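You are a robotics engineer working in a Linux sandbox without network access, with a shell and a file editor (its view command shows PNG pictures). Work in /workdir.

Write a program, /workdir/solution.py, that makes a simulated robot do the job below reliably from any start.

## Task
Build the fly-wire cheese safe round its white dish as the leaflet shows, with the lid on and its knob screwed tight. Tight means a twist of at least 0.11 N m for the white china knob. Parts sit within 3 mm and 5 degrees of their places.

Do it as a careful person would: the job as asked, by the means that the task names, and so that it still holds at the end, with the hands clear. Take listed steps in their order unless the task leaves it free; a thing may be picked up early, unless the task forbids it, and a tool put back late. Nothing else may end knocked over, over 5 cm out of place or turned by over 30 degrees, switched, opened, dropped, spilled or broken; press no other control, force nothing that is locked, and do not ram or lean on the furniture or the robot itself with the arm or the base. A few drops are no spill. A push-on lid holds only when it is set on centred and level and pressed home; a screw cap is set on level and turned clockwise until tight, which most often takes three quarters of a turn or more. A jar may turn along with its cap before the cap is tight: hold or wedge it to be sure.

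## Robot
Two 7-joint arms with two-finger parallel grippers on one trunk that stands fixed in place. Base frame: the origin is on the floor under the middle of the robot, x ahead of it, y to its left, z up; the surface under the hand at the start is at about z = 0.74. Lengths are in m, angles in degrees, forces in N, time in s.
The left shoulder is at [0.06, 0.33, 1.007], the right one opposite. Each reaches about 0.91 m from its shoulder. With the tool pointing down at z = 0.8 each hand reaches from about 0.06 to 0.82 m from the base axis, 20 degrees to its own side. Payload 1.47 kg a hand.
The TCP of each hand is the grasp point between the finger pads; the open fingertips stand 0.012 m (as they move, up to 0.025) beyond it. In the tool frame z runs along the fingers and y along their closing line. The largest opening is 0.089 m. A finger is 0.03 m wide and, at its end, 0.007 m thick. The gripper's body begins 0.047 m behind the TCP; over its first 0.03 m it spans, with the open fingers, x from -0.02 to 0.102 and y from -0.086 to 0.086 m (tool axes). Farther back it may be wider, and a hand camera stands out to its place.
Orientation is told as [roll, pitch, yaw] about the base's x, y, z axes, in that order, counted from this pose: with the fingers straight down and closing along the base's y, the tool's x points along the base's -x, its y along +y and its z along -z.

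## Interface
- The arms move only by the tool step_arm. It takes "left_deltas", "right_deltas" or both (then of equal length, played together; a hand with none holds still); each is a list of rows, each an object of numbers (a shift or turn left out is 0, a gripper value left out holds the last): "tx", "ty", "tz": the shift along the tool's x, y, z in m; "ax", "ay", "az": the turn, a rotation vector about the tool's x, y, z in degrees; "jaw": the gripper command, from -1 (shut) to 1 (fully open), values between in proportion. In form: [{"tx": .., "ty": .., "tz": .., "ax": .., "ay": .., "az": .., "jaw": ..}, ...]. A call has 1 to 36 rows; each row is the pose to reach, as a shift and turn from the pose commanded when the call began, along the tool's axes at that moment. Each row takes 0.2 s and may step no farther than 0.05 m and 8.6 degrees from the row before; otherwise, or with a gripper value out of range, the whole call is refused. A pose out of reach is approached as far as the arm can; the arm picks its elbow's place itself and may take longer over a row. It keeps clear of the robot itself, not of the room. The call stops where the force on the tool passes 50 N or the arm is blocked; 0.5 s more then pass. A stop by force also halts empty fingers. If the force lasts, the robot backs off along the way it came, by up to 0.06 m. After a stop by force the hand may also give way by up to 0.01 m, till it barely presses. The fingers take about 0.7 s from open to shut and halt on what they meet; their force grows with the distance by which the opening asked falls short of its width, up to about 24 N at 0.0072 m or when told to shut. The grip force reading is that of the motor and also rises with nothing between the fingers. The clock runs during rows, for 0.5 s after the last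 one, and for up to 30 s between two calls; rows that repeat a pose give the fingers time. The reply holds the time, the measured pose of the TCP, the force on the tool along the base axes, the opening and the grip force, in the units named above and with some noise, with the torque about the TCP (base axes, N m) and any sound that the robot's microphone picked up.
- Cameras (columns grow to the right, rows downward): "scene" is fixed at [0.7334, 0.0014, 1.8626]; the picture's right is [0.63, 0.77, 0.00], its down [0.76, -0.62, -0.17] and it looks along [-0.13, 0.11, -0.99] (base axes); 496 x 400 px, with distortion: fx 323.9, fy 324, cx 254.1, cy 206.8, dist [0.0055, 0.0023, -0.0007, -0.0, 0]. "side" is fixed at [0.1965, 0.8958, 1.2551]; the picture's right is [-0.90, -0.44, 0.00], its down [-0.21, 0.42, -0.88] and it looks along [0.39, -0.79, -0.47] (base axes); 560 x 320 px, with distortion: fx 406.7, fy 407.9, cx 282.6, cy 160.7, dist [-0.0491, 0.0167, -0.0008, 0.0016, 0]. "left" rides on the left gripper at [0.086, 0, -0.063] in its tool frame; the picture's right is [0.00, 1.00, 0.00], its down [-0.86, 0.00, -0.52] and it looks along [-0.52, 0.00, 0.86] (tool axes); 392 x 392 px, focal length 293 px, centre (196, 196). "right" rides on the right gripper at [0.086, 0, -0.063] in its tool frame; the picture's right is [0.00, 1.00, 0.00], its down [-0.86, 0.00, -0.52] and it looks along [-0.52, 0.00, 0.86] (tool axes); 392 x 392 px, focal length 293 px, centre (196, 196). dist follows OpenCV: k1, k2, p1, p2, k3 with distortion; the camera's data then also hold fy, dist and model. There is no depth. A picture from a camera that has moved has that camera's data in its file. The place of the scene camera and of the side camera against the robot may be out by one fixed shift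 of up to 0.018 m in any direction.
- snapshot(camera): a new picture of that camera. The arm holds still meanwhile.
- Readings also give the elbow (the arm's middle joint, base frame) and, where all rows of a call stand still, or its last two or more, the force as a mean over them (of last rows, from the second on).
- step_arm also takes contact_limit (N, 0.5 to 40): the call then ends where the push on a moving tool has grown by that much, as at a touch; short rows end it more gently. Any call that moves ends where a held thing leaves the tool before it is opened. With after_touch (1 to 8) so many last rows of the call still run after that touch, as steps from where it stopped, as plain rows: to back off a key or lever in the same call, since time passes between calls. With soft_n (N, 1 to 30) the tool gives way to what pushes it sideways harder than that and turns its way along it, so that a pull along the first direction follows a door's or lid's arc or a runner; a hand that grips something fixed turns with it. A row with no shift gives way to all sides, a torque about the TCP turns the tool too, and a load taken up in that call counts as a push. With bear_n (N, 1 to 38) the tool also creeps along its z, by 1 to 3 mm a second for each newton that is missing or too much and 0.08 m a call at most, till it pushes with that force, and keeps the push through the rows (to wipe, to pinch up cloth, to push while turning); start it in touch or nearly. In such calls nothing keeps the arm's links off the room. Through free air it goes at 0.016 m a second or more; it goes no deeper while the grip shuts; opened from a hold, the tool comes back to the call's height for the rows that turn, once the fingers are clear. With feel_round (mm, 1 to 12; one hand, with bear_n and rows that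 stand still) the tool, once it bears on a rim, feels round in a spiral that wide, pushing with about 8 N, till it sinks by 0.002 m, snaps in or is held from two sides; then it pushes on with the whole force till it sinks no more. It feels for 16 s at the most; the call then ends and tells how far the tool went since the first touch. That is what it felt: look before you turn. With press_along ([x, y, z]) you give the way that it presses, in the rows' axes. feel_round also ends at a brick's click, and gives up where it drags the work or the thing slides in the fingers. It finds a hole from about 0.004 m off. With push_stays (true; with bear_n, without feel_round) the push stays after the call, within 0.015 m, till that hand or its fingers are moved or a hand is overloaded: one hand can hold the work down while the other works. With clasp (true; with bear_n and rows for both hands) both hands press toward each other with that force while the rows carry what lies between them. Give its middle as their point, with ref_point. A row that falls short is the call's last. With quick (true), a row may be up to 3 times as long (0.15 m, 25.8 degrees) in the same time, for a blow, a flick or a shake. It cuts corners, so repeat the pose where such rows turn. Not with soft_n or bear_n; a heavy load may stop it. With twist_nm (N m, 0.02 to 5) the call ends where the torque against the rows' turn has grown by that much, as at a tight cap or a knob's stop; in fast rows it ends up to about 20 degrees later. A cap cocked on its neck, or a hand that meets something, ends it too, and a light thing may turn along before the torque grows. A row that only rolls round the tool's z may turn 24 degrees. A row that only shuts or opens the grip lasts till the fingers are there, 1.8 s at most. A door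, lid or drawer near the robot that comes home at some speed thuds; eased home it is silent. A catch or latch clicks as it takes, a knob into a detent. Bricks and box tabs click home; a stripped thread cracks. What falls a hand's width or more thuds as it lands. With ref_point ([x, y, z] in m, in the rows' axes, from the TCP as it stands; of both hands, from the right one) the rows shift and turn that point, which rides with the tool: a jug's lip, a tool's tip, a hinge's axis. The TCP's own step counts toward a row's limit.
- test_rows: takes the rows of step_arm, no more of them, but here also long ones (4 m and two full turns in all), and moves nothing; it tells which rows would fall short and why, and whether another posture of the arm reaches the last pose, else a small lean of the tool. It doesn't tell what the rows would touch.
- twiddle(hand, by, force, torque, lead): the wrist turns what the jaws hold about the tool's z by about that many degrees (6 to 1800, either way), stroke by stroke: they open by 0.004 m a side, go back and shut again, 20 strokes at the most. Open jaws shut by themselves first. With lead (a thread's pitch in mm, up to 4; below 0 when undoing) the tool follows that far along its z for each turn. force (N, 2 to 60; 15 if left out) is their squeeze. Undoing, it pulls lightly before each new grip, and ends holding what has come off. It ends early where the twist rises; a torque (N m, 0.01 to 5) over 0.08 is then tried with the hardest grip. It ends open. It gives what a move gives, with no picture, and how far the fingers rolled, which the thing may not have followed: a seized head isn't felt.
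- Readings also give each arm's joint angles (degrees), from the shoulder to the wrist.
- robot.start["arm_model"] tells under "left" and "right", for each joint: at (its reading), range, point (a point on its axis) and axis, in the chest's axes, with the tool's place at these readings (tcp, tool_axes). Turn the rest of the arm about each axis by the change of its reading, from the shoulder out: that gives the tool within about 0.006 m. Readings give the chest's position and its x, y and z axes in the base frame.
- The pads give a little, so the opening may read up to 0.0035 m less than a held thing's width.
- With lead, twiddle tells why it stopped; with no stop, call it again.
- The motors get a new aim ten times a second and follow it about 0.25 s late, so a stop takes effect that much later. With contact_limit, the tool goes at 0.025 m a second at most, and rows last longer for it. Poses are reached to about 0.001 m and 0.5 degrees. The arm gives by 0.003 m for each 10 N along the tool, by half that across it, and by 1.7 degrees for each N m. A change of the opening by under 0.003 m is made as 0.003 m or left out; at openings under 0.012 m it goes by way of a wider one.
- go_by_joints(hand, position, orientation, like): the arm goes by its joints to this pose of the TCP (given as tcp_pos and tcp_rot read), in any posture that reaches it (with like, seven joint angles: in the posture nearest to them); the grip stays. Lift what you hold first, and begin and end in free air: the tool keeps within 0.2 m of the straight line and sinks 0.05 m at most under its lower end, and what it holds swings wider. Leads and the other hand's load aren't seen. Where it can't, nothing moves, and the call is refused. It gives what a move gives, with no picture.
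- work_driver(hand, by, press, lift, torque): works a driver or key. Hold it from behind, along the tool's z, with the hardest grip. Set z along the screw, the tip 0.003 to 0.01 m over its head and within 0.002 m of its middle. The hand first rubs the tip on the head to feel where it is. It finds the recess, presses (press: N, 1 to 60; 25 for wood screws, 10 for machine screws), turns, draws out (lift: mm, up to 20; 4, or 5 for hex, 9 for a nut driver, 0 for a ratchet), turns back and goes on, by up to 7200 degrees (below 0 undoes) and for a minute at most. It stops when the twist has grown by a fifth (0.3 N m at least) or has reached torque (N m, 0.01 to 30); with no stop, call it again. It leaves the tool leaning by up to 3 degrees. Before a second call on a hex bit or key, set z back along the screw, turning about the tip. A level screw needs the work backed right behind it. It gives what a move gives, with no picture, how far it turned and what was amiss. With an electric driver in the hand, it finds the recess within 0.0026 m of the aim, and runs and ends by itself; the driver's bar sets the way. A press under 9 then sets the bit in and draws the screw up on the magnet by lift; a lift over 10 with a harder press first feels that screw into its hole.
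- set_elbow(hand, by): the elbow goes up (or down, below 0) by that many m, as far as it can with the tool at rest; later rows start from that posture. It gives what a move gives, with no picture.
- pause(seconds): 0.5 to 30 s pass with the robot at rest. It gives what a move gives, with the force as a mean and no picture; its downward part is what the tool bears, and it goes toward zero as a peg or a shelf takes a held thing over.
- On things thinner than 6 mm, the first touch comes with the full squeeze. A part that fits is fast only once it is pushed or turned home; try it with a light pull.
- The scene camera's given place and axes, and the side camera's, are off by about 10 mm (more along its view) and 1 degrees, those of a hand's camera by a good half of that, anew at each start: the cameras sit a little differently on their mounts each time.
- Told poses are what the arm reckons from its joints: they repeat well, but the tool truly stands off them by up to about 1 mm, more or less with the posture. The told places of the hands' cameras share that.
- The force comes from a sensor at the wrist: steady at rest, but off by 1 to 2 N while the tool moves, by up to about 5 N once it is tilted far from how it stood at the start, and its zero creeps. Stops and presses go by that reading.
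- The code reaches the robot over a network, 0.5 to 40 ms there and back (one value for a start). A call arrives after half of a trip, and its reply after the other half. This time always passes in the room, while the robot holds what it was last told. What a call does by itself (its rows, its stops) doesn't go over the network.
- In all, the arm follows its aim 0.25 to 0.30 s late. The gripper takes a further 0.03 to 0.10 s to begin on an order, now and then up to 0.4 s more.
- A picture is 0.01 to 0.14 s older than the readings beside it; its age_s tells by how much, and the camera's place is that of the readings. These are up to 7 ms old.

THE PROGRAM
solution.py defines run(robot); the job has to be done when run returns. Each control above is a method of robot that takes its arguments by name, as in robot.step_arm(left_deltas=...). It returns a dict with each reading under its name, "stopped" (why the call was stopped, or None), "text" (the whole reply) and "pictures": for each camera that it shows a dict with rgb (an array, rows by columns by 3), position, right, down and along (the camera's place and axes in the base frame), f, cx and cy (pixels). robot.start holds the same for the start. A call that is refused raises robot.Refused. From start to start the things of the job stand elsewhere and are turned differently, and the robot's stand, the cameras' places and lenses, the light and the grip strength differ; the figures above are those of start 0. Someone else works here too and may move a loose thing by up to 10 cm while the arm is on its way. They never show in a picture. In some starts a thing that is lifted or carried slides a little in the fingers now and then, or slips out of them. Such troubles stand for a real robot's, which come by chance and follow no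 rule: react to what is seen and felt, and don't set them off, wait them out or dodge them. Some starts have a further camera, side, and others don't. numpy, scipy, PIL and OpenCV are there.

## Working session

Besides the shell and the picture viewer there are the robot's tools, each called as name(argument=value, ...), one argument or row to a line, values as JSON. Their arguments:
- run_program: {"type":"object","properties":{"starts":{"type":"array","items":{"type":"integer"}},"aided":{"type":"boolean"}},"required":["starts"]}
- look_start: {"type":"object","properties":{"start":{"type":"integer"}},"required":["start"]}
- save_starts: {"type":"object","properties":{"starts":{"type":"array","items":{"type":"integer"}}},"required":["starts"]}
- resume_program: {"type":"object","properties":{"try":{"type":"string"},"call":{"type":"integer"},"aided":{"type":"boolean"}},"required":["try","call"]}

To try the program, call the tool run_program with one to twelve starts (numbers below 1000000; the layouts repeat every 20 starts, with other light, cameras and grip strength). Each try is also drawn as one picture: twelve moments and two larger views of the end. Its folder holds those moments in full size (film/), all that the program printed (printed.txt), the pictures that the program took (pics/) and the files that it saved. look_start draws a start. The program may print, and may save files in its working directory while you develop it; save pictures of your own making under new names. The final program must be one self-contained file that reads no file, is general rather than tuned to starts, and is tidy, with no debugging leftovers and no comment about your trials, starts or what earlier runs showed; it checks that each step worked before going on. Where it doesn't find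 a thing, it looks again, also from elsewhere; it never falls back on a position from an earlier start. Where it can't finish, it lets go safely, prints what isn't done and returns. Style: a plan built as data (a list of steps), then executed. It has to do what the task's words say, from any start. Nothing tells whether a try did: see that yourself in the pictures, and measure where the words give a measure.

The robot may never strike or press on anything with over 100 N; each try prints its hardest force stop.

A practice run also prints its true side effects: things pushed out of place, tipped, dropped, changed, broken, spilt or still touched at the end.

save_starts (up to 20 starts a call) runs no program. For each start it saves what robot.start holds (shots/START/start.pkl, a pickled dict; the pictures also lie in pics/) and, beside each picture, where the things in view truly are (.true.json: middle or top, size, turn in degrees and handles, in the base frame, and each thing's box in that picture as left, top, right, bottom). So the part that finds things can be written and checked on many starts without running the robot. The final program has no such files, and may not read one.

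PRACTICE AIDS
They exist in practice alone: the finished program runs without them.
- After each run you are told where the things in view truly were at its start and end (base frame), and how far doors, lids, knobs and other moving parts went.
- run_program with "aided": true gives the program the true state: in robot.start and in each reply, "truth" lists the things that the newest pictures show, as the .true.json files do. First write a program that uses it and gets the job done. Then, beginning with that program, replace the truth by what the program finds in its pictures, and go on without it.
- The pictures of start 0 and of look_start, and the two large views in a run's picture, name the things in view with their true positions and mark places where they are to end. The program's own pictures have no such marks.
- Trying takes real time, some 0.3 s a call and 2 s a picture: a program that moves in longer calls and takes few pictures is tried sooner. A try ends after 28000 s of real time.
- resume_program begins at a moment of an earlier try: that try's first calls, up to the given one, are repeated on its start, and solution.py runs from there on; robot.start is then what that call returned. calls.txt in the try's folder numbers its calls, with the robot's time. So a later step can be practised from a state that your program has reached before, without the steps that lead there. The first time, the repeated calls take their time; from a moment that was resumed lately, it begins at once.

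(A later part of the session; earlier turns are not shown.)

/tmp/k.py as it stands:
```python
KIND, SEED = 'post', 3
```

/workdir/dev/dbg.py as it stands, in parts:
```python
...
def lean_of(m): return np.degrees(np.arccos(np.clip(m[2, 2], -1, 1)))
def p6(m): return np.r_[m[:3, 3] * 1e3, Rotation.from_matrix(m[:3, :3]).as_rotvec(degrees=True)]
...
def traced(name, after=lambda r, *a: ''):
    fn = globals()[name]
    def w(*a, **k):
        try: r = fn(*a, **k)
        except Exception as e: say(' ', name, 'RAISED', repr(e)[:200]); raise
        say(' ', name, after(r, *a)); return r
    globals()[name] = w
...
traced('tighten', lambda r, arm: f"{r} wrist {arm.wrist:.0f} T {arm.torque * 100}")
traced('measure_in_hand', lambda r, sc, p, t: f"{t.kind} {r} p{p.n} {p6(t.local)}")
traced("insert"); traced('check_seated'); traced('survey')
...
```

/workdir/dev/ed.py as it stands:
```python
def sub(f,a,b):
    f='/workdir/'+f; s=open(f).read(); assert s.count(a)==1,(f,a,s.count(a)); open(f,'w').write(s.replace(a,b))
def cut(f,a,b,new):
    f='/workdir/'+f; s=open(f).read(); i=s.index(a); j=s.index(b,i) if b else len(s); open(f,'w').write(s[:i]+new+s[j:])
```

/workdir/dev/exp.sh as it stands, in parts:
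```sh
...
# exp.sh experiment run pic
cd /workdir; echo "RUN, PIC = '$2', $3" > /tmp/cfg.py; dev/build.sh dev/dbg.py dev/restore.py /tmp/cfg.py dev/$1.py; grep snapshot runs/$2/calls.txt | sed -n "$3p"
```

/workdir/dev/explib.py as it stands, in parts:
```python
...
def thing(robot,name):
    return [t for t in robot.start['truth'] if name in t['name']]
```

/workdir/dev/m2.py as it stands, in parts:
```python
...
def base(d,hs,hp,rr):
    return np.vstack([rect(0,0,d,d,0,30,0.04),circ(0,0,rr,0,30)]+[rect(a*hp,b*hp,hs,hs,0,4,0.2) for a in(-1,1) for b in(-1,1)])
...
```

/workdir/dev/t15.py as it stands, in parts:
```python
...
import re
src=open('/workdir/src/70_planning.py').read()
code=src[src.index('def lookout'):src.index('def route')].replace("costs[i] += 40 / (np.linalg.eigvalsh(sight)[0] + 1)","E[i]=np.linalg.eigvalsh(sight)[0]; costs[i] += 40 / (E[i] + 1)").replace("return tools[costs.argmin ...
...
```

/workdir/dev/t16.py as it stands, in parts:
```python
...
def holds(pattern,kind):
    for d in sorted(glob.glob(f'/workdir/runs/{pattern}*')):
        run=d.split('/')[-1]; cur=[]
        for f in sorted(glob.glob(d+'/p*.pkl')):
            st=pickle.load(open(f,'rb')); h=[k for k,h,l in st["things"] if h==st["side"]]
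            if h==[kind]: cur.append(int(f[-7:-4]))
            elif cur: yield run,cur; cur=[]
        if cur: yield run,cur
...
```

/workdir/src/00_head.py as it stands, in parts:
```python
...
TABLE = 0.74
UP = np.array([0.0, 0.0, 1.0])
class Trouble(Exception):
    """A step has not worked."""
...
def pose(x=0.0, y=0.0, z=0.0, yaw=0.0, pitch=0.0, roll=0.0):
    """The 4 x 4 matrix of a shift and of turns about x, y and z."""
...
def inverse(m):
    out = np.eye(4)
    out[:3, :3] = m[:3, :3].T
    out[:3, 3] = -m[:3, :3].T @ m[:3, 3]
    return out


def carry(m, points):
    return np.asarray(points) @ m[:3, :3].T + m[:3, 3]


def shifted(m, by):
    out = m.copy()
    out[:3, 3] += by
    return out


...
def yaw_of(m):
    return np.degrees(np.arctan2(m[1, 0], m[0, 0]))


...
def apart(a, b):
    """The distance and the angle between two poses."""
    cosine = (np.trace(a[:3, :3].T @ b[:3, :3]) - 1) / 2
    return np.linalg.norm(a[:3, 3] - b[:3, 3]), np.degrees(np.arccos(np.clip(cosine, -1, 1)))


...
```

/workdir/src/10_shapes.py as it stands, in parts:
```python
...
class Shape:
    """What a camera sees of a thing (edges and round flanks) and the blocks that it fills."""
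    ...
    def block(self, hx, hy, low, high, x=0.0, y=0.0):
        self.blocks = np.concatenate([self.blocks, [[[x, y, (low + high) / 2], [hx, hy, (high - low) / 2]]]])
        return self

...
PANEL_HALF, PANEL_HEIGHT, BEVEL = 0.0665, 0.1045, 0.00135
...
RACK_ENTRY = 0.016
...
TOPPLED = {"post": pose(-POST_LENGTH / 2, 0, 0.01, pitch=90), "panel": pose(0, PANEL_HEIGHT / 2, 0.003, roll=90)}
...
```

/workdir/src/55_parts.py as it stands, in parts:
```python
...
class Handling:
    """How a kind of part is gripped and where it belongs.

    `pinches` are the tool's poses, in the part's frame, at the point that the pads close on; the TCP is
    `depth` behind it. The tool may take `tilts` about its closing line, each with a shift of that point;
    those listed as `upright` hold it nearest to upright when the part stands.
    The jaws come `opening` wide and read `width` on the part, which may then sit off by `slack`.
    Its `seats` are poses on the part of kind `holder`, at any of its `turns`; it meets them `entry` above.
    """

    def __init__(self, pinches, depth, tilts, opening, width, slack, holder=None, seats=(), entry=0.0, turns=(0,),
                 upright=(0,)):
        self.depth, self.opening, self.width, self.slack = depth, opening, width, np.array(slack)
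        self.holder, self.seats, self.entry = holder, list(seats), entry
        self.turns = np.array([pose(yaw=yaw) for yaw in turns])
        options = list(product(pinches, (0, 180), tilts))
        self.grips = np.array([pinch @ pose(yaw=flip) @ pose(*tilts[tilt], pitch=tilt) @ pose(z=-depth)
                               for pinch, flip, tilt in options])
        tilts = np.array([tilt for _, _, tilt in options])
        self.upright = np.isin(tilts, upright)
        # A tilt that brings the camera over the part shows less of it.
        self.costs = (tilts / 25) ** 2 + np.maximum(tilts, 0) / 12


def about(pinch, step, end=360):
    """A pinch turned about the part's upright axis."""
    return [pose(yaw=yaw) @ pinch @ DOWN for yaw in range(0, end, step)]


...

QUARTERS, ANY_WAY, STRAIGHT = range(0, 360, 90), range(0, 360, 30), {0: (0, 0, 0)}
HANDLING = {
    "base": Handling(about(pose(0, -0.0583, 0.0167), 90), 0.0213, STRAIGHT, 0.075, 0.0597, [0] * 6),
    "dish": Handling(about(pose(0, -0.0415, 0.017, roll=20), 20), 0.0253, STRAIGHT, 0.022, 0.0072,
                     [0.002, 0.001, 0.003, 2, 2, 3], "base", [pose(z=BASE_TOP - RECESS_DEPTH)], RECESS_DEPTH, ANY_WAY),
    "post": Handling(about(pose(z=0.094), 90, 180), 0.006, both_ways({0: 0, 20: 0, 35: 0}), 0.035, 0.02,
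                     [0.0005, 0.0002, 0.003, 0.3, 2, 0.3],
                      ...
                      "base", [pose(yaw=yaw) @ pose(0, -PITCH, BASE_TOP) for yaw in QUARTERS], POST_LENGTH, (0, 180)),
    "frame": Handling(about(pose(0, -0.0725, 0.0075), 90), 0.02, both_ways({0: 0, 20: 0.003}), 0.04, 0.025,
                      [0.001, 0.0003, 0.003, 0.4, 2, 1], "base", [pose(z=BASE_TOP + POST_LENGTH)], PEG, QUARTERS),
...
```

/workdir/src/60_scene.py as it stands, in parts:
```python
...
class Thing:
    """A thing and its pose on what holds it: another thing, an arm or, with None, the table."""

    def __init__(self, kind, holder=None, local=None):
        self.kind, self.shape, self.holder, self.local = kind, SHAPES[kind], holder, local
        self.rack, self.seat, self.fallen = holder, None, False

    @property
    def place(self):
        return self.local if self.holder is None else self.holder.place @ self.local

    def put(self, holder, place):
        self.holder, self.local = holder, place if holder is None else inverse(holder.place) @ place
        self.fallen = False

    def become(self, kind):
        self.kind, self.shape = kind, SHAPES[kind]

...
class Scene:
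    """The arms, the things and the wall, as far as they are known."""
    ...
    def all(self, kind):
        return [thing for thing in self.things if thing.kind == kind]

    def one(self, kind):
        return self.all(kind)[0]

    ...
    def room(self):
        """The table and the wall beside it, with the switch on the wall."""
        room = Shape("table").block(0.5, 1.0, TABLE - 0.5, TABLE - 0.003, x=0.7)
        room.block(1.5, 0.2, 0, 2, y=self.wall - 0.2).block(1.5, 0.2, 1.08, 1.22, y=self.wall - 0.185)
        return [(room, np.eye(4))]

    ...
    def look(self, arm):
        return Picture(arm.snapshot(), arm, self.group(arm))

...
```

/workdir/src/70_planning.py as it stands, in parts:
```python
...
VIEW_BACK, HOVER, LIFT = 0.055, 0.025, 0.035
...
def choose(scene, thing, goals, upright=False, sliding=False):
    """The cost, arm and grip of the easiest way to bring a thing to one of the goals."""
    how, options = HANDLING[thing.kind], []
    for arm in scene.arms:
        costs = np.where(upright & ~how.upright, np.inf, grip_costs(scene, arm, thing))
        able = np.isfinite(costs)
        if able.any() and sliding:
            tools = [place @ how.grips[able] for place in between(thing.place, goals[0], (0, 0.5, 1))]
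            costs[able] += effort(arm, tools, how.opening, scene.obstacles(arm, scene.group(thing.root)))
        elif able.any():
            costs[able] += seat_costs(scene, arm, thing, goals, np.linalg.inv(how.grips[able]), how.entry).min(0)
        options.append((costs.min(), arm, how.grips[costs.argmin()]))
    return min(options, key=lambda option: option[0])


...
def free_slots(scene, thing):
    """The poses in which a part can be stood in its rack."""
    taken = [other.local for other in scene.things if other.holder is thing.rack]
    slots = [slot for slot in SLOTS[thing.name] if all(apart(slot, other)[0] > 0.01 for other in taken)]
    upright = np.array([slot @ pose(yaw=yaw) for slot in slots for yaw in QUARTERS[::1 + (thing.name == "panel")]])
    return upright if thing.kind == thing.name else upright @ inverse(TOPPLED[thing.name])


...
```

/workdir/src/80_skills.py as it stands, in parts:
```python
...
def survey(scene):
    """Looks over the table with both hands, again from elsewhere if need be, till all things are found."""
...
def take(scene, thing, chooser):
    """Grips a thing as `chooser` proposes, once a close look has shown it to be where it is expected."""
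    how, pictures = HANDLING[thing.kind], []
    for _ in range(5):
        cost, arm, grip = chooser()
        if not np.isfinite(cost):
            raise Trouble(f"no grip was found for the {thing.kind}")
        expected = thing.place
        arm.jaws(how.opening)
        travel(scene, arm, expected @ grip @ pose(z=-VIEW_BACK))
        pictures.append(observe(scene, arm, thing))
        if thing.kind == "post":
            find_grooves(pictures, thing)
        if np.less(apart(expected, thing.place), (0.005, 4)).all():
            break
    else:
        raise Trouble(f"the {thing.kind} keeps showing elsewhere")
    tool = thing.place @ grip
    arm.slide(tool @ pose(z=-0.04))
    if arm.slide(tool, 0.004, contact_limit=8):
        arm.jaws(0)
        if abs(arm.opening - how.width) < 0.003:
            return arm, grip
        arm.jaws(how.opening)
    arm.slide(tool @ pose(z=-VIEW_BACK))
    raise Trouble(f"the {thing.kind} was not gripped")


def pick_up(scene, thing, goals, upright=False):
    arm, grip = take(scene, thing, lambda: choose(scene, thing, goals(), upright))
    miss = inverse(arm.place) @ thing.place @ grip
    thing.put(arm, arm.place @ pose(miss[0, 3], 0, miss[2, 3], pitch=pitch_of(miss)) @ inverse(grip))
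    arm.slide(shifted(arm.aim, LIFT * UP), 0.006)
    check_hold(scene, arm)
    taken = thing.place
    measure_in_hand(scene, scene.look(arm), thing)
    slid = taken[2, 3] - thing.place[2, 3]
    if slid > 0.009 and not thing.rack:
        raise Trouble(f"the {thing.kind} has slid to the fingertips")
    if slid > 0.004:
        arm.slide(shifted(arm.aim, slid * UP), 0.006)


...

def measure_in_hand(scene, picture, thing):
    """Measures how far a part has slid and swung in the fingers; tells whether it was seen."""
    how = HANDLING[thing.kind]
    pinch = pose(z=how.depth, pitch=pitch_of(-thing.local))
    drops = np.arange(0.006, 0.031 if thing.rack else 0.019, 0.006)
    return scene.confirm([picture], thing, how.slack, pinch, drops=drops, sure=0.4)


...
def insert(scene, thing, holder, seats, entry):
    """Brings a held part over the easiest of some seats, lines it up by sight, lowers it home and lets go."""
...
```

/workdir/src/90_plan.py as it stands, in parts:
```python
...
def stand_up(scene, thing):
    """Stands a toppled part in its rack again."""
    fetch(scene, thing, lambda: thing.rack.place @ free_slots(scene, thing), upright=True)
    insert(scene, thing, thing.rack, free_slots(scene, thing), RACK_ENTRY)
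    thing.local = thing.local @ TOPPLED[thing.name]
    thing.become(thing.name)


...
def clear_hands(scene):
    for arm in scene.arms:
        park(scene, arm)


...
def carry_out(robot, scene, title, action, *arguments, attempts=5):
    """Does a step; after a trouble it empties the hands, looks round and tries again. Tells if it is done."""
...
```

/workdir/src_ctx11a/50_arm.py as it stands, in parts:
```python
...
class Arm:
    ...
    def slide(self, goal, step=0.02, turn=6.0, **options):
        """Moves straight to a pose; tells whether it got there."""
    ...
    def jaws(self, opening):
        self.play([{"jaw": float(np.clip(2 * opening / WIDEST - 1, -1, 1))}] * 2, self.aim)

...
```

View /workdir/pics/a.png

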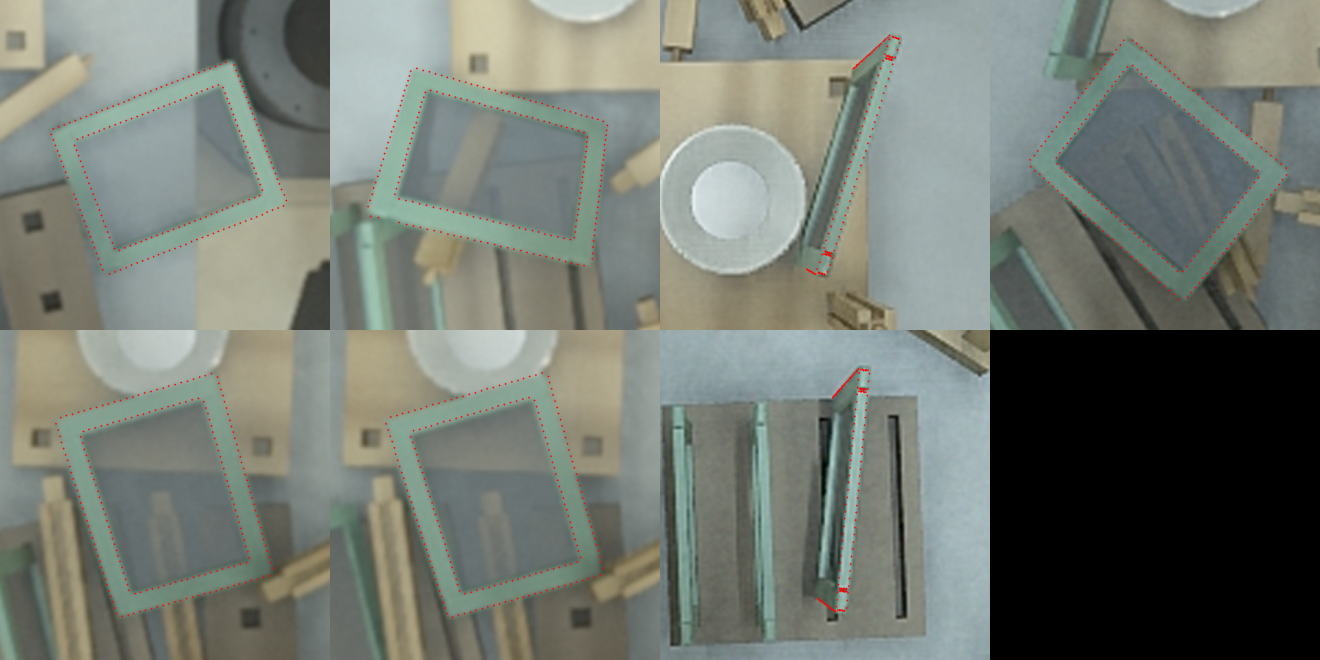

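```bash
cd /workdir; python3 - <<'E'
import sys; sys.path.insert(0,'dev')
from ed import *
cut('src/55_parts.py','    def __init__(','def about(','''    def __init__(self, pinches, depth, tilts, opening, width, slack, holder=None, seats=(), entry=0.0, turns=(0,),
                 upright=(0,), shut=None):
        self.depth, self.opening, self.width, self.slack = depth, opening, width, np.array(slack)
        self.holder, self.seats, self.entry = holder, list(seats), entry
        self.turns = np.array([pose(yaw=yaw) for yaw in turns])
        ways = [pose(yaw=flip) @ pose(*tilts[tilt], pitch=tilt) @ pose(z=-depth) for flip in (0, 180) for tilt in tilts]
        self.grips, self.holds = (np.array([pinch @ way for pinch, way in product(some, ways)])
                                  for some in (pinches, shut or pinches))
        tilts = np.resize(list(tilts), len(self.grips))
        self.upright = np.isin(tilts, upright)
        # A tilt that brings the camera over the part shows less of it.
        self.costs = (tilts / 25) ** 2 + np.maximum(tilts, 0) / 12
        self.costs += [apart(grip, hold)[1] / 15 for grip, hold in zip(self.grips, self.holds)]


''')
sub('src/55_parts.py','''    Its `seats` are''','''    Where the part turns as the jaws close on it, the pinches end as those in `shut`.
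    Its `seats` are''')
sub('src/55_parts.py','''QUARTERS, ANY_WAY''','''def under_edge(slope, aside):
    """Pinches on a lying panel's long edges, sloping down against its face and set `aside` from its middle."""
    return about(pose(0, -PANEL_HEIGHT / 2, 0.003, roll=90 - slope) @ pose(y=aside), 180)


SLOPES = (0, 18, 34, 48)
QUARTERS, ANY_WAY''')
sub('src/55_parts.py','''    "frame": Handling(''','''    "lying_panel": Handling(sum((under_edge(slope, 0.0135) for slope in SLOPES), []), 0.009,
                            {-t: (0.008 + 0.0008 * t, 0, -0.0001 * t) for t in (0, 15, 30)}, 0.04, 0.006,
                            [0.002, 0.0002, 0.003, 0.2, 3, 0.2], entry=RACK_ENTRY, turns=(0, 180),
                            upright=(0, -15, -30), shut=under_edge(0, 0) * len(SLOPES)),
    "frame": Handling(''')
sub('src/60_scene.py','''    @property
    def name(self):''','''    def right(self):
        """Takes a toppled part as its upright self again."""
        if self.kind != self.name:
            self.local = self.local @ TOPPLED[self.name]
            self.become(self.name)

    @property
    def name(self):''')
sub('src/60_scene.py','''        room = Shape("table").block(0.5, 1.0, TABLE - 0.5, TABLE - 0.003, x=0.7)
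''','''        low, high = np.array(self.table or [(0.2, -1.0), (1.2, 1.0)])
        room = Shape("table").block(*(high - low) / 2 + 0.008, TABLE - 0.5, TABLE - 0.003, *(low + high) / 2)
''')
sub('src/70_planning.py','np.linalg.inv(how.grips[able]), how.entry','np.linalg.inv(how.holds[able]), how.entry')
sub('src/70_planning.py','''    return upright if thing.kind == thing.name else upright @ inverse(TOPPLED[thing.name])
''','''    if thing.kind == thing.name:
        return upright
    return np.concatenate([upright @ inverse(TOPPLED[thing.name]) @ turn for turn in HANDLING[thing.kind].turns])
''')
sub('src/80_skills.py','''contact_limit=8):
        arm.jaws(0)
''','''contact_limit=8):
        if thing.kind == "lying_panel":
            grip = tip_up(arm, thing, grip)
        arm.jaws(0)
''')
sub('src/80_skills.py','''    arm.slide(tool @ pose(z=-VIEW_BACK))
    raise Trouble(f"the {thing.kind} was not gripped")
''','''    arm.slide(arm.aim @ pose(z=-VIEW_BACK))
    raise Trouble(f"the {thing.kind} was not gripped")


def tip_up(arm, panel, grip):
    """Lifts a lying panel's edge on one finger till the panel slopes as the fingers do; tells the grip on it then."""
    how, start = HANDLING[panel.kind], arm.aim
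    hold = how.holds[np.abs(how.grips - grip).sum((1, 2)).argmin()]
    turn, slope = pose(yaw=180 * (grip[1, 3] > 0)), apart(grip, hold)[1]
    # The far edge is pushed along a little, which keeps the near one on the finger.
    places = [panel.place @ turn @ pose(y=PANEL_HEIGHT / 2 + 0.0002 * angle, roll=-angle) @ pose(y=-PANEL_HEIGHT / 2)
              for angle in np.linspace(0, slope, 7)]
    edges = np.array([carry(place, (0, -PANEL_HEIGHT / 2, 0)) for place in places])
    rest = (places[-1] @ turn @ hold - start)[:3, 3] - (edges[-1] - edges[0])
    for share, edge in zip(np.linspace(0, 1, 7)[1:], edges[1:]):
        arm.slide(shifted(start, edge - edges[0] + share * rest), 0.005, contact_limit=8)
    panel.local, panel.fallen = places[-1], True
    panel.right()
    return inverse(TOPPLED["panel"]) @ turn @ hold
''')
sub('src/80_skills.py','''    arm, grip = take(scene, thing, lambda: choose(scene, thing, goals(), upright))
''','''    slack = HANDLING[thing.kind].slack
    arm, grip = take(scene, thing, lambda: choose(scene, thing, goals(), upright))
''')
sub('src/80_skills.py','''    measure_in_hand(scene, scene.look(arm), thing)
    slid''','''    measure_in_hand(scene, scene.look(arm), thing, slack)
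    slid''')
sub('src/80_skills.py','def measure_in_hand(scene, picture, thing):','def measure_in_hand(scene, picture, thing, slack=None):')
sub('src/80_skills.py','thing, how.slack, pinch, drops','thing, how.slack if slack is None else slack, pinch, drops')
sub('src/90_plan.py','''    thing.local = thing.local @ TOPPLED[thing.name]
    thing.become(thing.name)
''','''    thing.right()
''')
sub('dev/dbg.py',"lambda r, sc, p, t: f\"{t.kind} {r} p","lambda r, sc, p, t, *a: f\"{t.kind} {r} p")
E
cat > dev/expQ.py <<'E'
def run(robot):
    sc = Scene(robot); base = sc.one('base'); rack = sc.one('panel_rack')
    for t, i in [(sc.one('dish'), 0), *zip(sc.all('post'), range(4))]:
        t.holder, t.local, t.seat = base, HANDLING[t.kind].seats[i], i
    p = sc.all('panel')[3]; p.holder, p.local, p.fallen = None, pose(0.6, 0.1, TABLE), True
    for t in sc.all('panel')[:3]: t.holder, t.local = base, HANDLING['panel'].seats[0]
    for k, at in dict(base=(0.59, -0.084, YAW), frame=None).items():
        if at: sc.one(k).local = pose(*at[:2], TABLE, at[2])
    order = sorted(range(4), key=lambda i: -(base.place @ HANDLING['panel'].seats[i])[0, 3])
    for t, i in zip(sc.all('panel')[:3], order): t.local, t.seat = HANDLING['panel'].seats[i], i
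    survey(sc)
    print(carry_out(robot, sc, 'panel', fit_part, 'panel')); clear_hands(sc)
_bm = Scene.best_match
def bm(self, p, t):
    r = _bm(self, p, t); m = r[1]; print(f'   match p{p[0].n} {t.kind} {r[0]:.2f}', ((m[:3, 3] - TABLE * UP) * 1e3).round(), round(yaw_of(m)), round(lean_of(m))); return r
Scene.best_match = bm
traced('stand_up'); traced('tip_up', lambda r, arm, p, g: f"{p6(arm.place)} slope {np.degrees(np.arccos(abs(g[2, 1]))):.0f}")
E
echo "YAW = 5" > /tmp/k.py; dev/build.sh dev/dbg.py /tmp/k.py dev/expQ.py
```

```text
1891 solution.py
```

resume_program(
  try="051_start117",
  call=479,
)

```text
start 117: the program ran to its end; ended at 1029 s after 128 calls; force stops 0; side effects: none; picture: runs/054_start117/film.png
truly, at the start (base frame, m): oak safe base middle [0.736, -0.085, 0.751], turned 95.0 degrees; grooved corner post middle [0.454, 0.235, 0.811], turned -64.0 degrees; fly-wire panel middle [0.599, 0.135, 0.798], turned -91.0 degrees; grooved corner post middle [0.477, 0.187, 0.811], turned 26.0 degrees; fly-wire panel middle [0.645, 0.135, 0.798], turned -91.0 degrees; grooved corner post middle [0.5, 0.138, 0.811], turned -64.0 degrees; fly-wire panel middle [0.691, 0.134, 0.798], turned -91.0 degrees; grooved corner post middle [0.524, 0.089, 0.811], turned -154.0 degrees; fly-wire panel middle [0.737, 0.133, 0.798], turned -91.0 degrees; white cheese dish middle [0.707, 0.308, 0.754], turned -102.0 degrees; square top frame middle [0.548, -0.3, 0.747], turned -176.0 degrees; green safe lid middle [0.804, -0.393, 0.759], turned -99.0 degrees; white china knob middle [0.589, -0.491, 0.754], turned 78.0 degrees; post rack middle [0.489, 0.162, 0.751], turned -64.0 degrees; panel rack middle [0.668, 0.134, 0.75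], turned -91.0 degrees; living room light switch middle [0.55, -0.637, 1.15], slid to -0.0 (shut 0.0, open 0.003)
truly, at the end (base frame, m): oak safe base middle [0.59, -0.084, 0.751], turned 95.0 degrees; grooved corner post middle [0.669, -0.149, 0.811], turned 95.0 degrees; fly-wire panel middle [0.662, -0.078, 0.814], turned -85.0 degrees; grooved corner post middle [0.656, -0.006, 0.811], turned -175.0 degrees; fly-wire panel middle [0.598, -0.156, 0.814], turned 5.0 degrees; grooved corner post middle [0.525, -0.163, 0.811], turned 5.0 degrees; fly-wire panel middle [0.632, 0.124, 0.763], turned -104.0 degrees; grooved corner post middle [0.512, -0.019, 0.811], turned -85.0 degrees; fly-wire panel middle [0.584, -0.012, 0.814], turned 6.0 degrees; white cheese dish middle [0.59, -0.084, 0.77], turned -96.0 degrees; square top frame middle [0.548, -0.3, 0.747], turned -176.0 degrees; green safe lid middle [0.804, -0.393, 0.759], turned -99.0 degrees; white china knob middle [0.589, -0.491, 0.754], turned 78.0 degrees; living room light switch middle [0.55, -0.637, 1.15], slid to -0.0 (shut 0.0, open 0.003)
truly, parts that move: living room light switch slides from 0 (shut) to 3 (open) mm: -0 at the start, -0 to -0 on the way, -0 at the end
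   match p1 lying_panel 0.00 [600. 100.   0.] 0 0
   match p1 panel 0.00 [600. 100.   0.] 0 0
   match p1 lying_panel 0.96 [624. 124.  21.] -102 3
panel: the panel was not gripped
   match p8 lying_panel 0.96 [631. 123.  21.] -104 3
panel: no free spot was found for the lying_panel
   match p14 lying_panel 0.95 [631. 123.  22.] -104 3
panel: no free spot was found for the lying_panel
   match p20 lying_panel 0.96 [631. 123.  21.] -104 3
panel: no free spot was found for the lying_panel
   match p26 lying_panel 0.97 [632. 123.  20.] -104 2
panel: no free spot was found for the lying_panel
False
```

```bash
cd /workdir; ls; wc -l src/*.py; cat runs/054_start117/log.txt | head -100
```

```text
__pycache__
dev
ov.py
pics
runs
shots
solution.py
src
src_ctx10a
src_ctx10b
src_ctx10c
src_ctx10d
src_ctx11a
src_ctx3
src_ctx4
src_ctx5
src_ctx7
src_ctx8a
src_ctx9a
src_ctx9b
start0
   68 src/00_head.py
  217 src/10_shapes.py
  165 src/20_vision.py
  102 src/30_search.py
  122 src/40_geometry.py
   75 src/50_arm.py
   70 src/55_parts.py
  251 src/60_scene.py
  197 src/70_planning.py
  343 src/80_skills.py
  190 src/90_plan.py
 1800 total
795    p4 base 0.80/2786 [ 0.3 -1.9  0.3]
795    p4 base 0.80/2786 [ 0.3 -1.9  0.3]
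795    p4 base 0.80/2786 [ 0.3 -1.9  0.3]
795    p1 lying_panel 0.55/616 [ 2.2 -0.7 -3.  -0.1  0.6 -1.1]
795    p1 lying_panel 0.55/615 [ 0.  0. -0.  0. -0. -0.]
795    p1 lying_panel 0.55/616 [ 3.  -4.6 -2.  -0.1  0.6 -1.1]
795    p1 lying_panel 0.55/615 [ 0. -0.  0.  0. -0. -0.]
795    p1 lying_panel 0.57/636 [  2.8   1.8  -9.7   0.4   5.7 -10. ]
795    p1 lying_panel 0.57/636 [ 0.1  0.  -0.1  0.   0.  -0.1]
795    p1 lying_panel 0.55/616 [ 2.2 -0.7 -3.  -0.1  0.6 -1.1]
795    p1 lying_panel 0.55/615 [ 0.  0. -0.  0. -0. -0.]
795    p1 lying_panel 0.55/616 [ 3.  -4.6 -2.  -0.1  0.6 -1.1]
795    p1 lying_panel 0.55/615 [ 0. -0.  0.  0. -0. -0.]
795    p4 lying_panel 0.35/464 [ 6.1  3.4 -0.6 -3.  -3.7  0.3]
795    p4 lying_panel 0.35/464 [ 0.3  0.1 -0.8 -0.  -0.3  0.1]
795    p1 lying_panel 0.57/636 [ -0.5  -3.7  -7.7   0.3 -13.7  -9.7]
795    p1 lying_panel 0.57/636 [-0.  -0.1 -0.   0.  -0.5 -0.5]
795    p1 lying_panel 0.57/636 [  0.   -7.5  -6.7   0.2 -13.6  -9.5]
795    p1 lying_panel 0.57/636 [-0.1 -0.2  0.2  0.1 -0.6 -0.7]
795    p1 lying_panel 0.46/636 [ 0.6  2.9 -4.8  0.  -2.6 -4.4]
795    p1 lying_panel 0.52/636 [-0.1 -2.4  3.3  1.  -6.2 -7.2]
795    p1 lying_panel 0.57/636 [ -0.5  -3.7  -7.7   0.3 -13.7  -9.7]
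795    p1 lying_panel 0.57/636 [-0.  -0.1 -0.   0.  -0.5 -0.5]
795    p1 lying_panel 0.57/636 [  0.   -7.5  -6.7   0.2 -13.6  -9.5]
795    p1 lying_panel 0.57/636 [-0.1 -0.2  0.2  0.1 -0.6 -0.7]
795    p4 lying_panel 0.30/466 [ 6.3 14.  -8.9 -3.3 -4.7  0.1]
795    p4 lying_panel 0.33/460 [ 1.5  1.  -2.1  0.8 -0.   1.3]
795    p1 lying_panel 0.56/636 [  0.2   0.6 -15.1   0.1  -8.4   3.6]
795    p1 lying_panel 0.57/636 [ 0.1  0.1 -0.5 -0.  -0.2  0.2]
795    p1 lying_panel 0.56/636 [  0.9  -3.5 -15.    0.1  -8.4   3.6]
795    p1 lying_panel 0.57/636 [ 0.1  0.1 -0.5 -0.  -0.2  0.2]
795    p1 lying_panel 0.48/636 [-0.5  1.3 -1.2  1.5 -5.8  0.3]
795    p1 lying_panel 0.50/636 [ 0.  -0.8  1.7 -0.3 -1.3 -0.4]
795    p1 lying_panel 0.56/636 [  0.2   0.6 -15.1   0.1  -8.4   3.6]
795    p1 lying_panel 0.57/636 [ 0.1  0.1 -0.5 -0.  -0.2  0.2]
795    p1 lying_panel 0.56/636 [  0.9  -3.5 -15.    0.1  -8.4   3.6]
795    p1 lying_panel 0.57/636 [ 0.1  0.1 -0.5 -0.  -0.2  0.2]
795    p4 lying_panel 0.25/459 [ -1.9   8.3 -12.5  -3.1  -4.2  -4.4]
795    p4 lying_panel 0.25/467 [ 0.2  0.8 -2.2 -1.2 -1.9  0.8]
795    p1 lying_panel 0.57/636 [-4.2 -1.7 -3.5  2.2  4.9  9.5]
795    p1 lying_panel 0.57/636 [ 0.   0.1 -0.2  0.   0.2  0.3]
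795    p1 lying_panel 0.56/636 [-3.3 -5.7 -3.8  2.2  4.9  9.5]
795    p1 lying_panel 0.57/636 [ 0.   0.1 -0.3  0.   0.3  0.4]
795    p1 lying_panel 0.56/636 [ 2.8  3.8 -2.4  2.2  5.   9.4]
795    p1 lying_panel 0.58/636 [ 0.1  0.1 -0.4  0.   0.3  0.4]
795    p1 lying_panel 0.57/636 [-4.2 -1.7 -3.5  2.2  4.9  9.5]
795    p1 lying_panel 0.57/636 [ 0.   0.1 -0.2  0.   0.2  0.3]
795    p1 lying_panel 0.56/636 [-3.3 -5.7 -3.8  2.2  4.9  9.5]
795    p1 lying_panel 0.57/636 [ 0.   0.1 -0.3  0.   0.3  0.4]
795    p4 lying_panel 0.33/475 [-0.9  3.8  0.6 -6.8 -5.4 10.8]
795    p4 lying_panel 0.33/475 [ 0.3  0.  -0.4 -0.  -0.8  1.1]
795    p1 lying_panel 0.52/636 [ 0.4 -2.1 -8.5  1.5 13.4  0.5]
795    p1 lying_panel 0.51/636 [-0.1 -0.2  0.5  0.3  0.9 -0.1]
795    p1 lying_panel 0.49/636 [-2.1 -6.3 -7.6 -1.9  6.4  0. ]
795    p1 lying_panel 0.49/636 [-0.   0.  -0.1  0.1  0.3  0. ]
795    p1 lying_panel 0.53/636 [ 0.4  4.5 -8.9  2.  15.3  2.4]
795    p1 lying_panel 0.56/636 [-0.6  0.7 -2.1  1.3  3.7  1.4]
795    p1 lying_panel 0.52/636 [ 0.4 -2.1 -8.5  1.5 13.4  0.5]
795    p1 lying_panel 0.51/636 [-0.1 -0.2  0.5  0.3  0.9 -0.1]
795    p1 lying_panel 0.49/636 [-2.1 -6.3 -7.6 -1.9  6.4  0. ]
795    p1 lying_panel 0.49/636 [-0.   0.  -0.1  0.1  0.3  0. ]
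795    p4 lying_panel 0.34/472 [-2.6  3.6  8.4 -6.  -5.7 -3.7]
795    p4 lying_panel 0.34/472 [ 0.  -0.2  1.  -0.2 -0.6 -0.3]
795    p1 lying_panel 0.55/624 [ -4.2  -2.2 -16.7  -0.2  14.2  -4. ]
795    p1 lying_panel 0.57/615 [-1.4  1.9 -7.5  0.4  5.9  2.5]
795    p1 lying_panel 0.57/622 [ -3.8  -6.  -17.3  -0.3  15.6  -4.4]
795    p1 lying_panel 0.56/613 [-0.9  1.8 -6.2  0.5  4.6  2.8]
795    p1 lying_panel 0.56/624 [  1.9   3.4 -20.2  -0.2  14.4  -4.1]
795    p1 lying_panel 0.56/614 [-1.3  1.9 -7.4  0.4  5.7  2.5]
795    p1 lying_panel 0.55/624 [ -4.2  -2.2 -16.7  -0.2  14.2  -4. ]
795    p1 lying_panel 0.57/615 [-1.4  1.9 -7.5  0.4  5.9  2.5]
795    p1 lying_panel 0.57/622 [ -3.8  -6.  -17.3  -0.3  15.6  -4.4]
795    p1 lying_panel 0.56/613 [-0.9  1.8 -6.2  0.5  4.6  2.8]
795    p4 lying_panel 0.41/473 [-0.9  4.3 19.5 -2.7 -3.7  0.4]
795    p4 lying_panel 0.40/473 [-0.1  0.1  1.1 -0.  -0.1 -0. ]
795    p1 lying_panel 0.45/636 [-2.6  0.2 13.3  1.6 -1.6 -7.4]
795    p1 lying_panel 0.45/636 [ 0.2  0.   0.4  0.1 -0.2 -1.2]
795    p1 lying_panel 0.47/636 [-1.5 -3.5 14.5  1.6 -1.8 -8.5]
795    p1 lying_panel 0.46/636 [ 0.3  0.   0.6  0.1 -0.3 -1.2]
795    p1 lying_panel 0.47/636 [ 3.8  5.   8.9  1.6 -1.8 -8.6]
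795    p1 lying_panel 0.45/636 [ 0.3  0.1  0.6  0.1 -0.3 -0.9]
795    p1 lying_panel 0.45/636 [-2.6  0.2 13.3  1.6 -1.6 -7.4]
795    p1 lying_panel 0.45/636 [ 0.2  0.   0.4  0.1 -0.2 -1.2]
795    p1 lying_panel 0.47/636 [-1.5 -3.5 14.5  1.6 -1.8 -8.5]
795    p1 lying_panel 0.46/636 [ 0.3  0.   0.6  0.1 -0.3 -1.2]
795    p4 lying_panel 0.40/474 [-3.8  7.6 14.9  1.4 -8.9 -9.8]
795    p4 lying_panel 0.40/474 [-0.1 -0.   0.6 -0.1 -0.3 -1.3]
795    p1 lying_panel 0.54/563 [  1.9  -7.  -16.6   0.   -2.1   5.2]
795    p1 lying_panel 0.54/534 [ 0.  -0.6 -3.1  0.2 -0.5  0.4]
795    p1 lying_panel 0.63/632 [  3.  -11.2 -12.9  -0.3   0.5 -19.1]
795    p1 lying_panel 0.55/621 [ 0.   0.4 -0.3 -0.1 -0.  -1.8]
795    p1 lying_panel 0.50/590 [  9.4  -1.4 -13.6  -0.   -3.5   4.8]
795    p1 lying_panel 0.51/545 [-0.8 -1.3 -7.3  0.1  0.8  1.3]
795    p1 lying_panel 0.54/563 [  1.9  -7.  -16.6   0.   -2.1   5.2]
795    p1 lying_panel 0.54/534 [ 0.  -0.6 -3.1  0.2 -0.5  0.4]
795    p1 lying_panel 0.63/632 [  3.  -11.2 -12.9  -0.3   0.5 -19.1]
795    p1 lying_panel 0.55/621 [ 0.   0.4 -0.3 -0.1 -0.  -1.8]
795    p4 lying_panel 0.31/476 [ -1.6   2.3  -1.3   0.4  -6.2 -13.5]
795    p4 lying_panel 0.32/476 [ 0.4  0.2 -0.3 -0.5 -0.8 -2.6]
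795    p1 lying_panel 0.47/636 [-11.5   0.4  12.3  -0.2  -2.2  -8.2]
```

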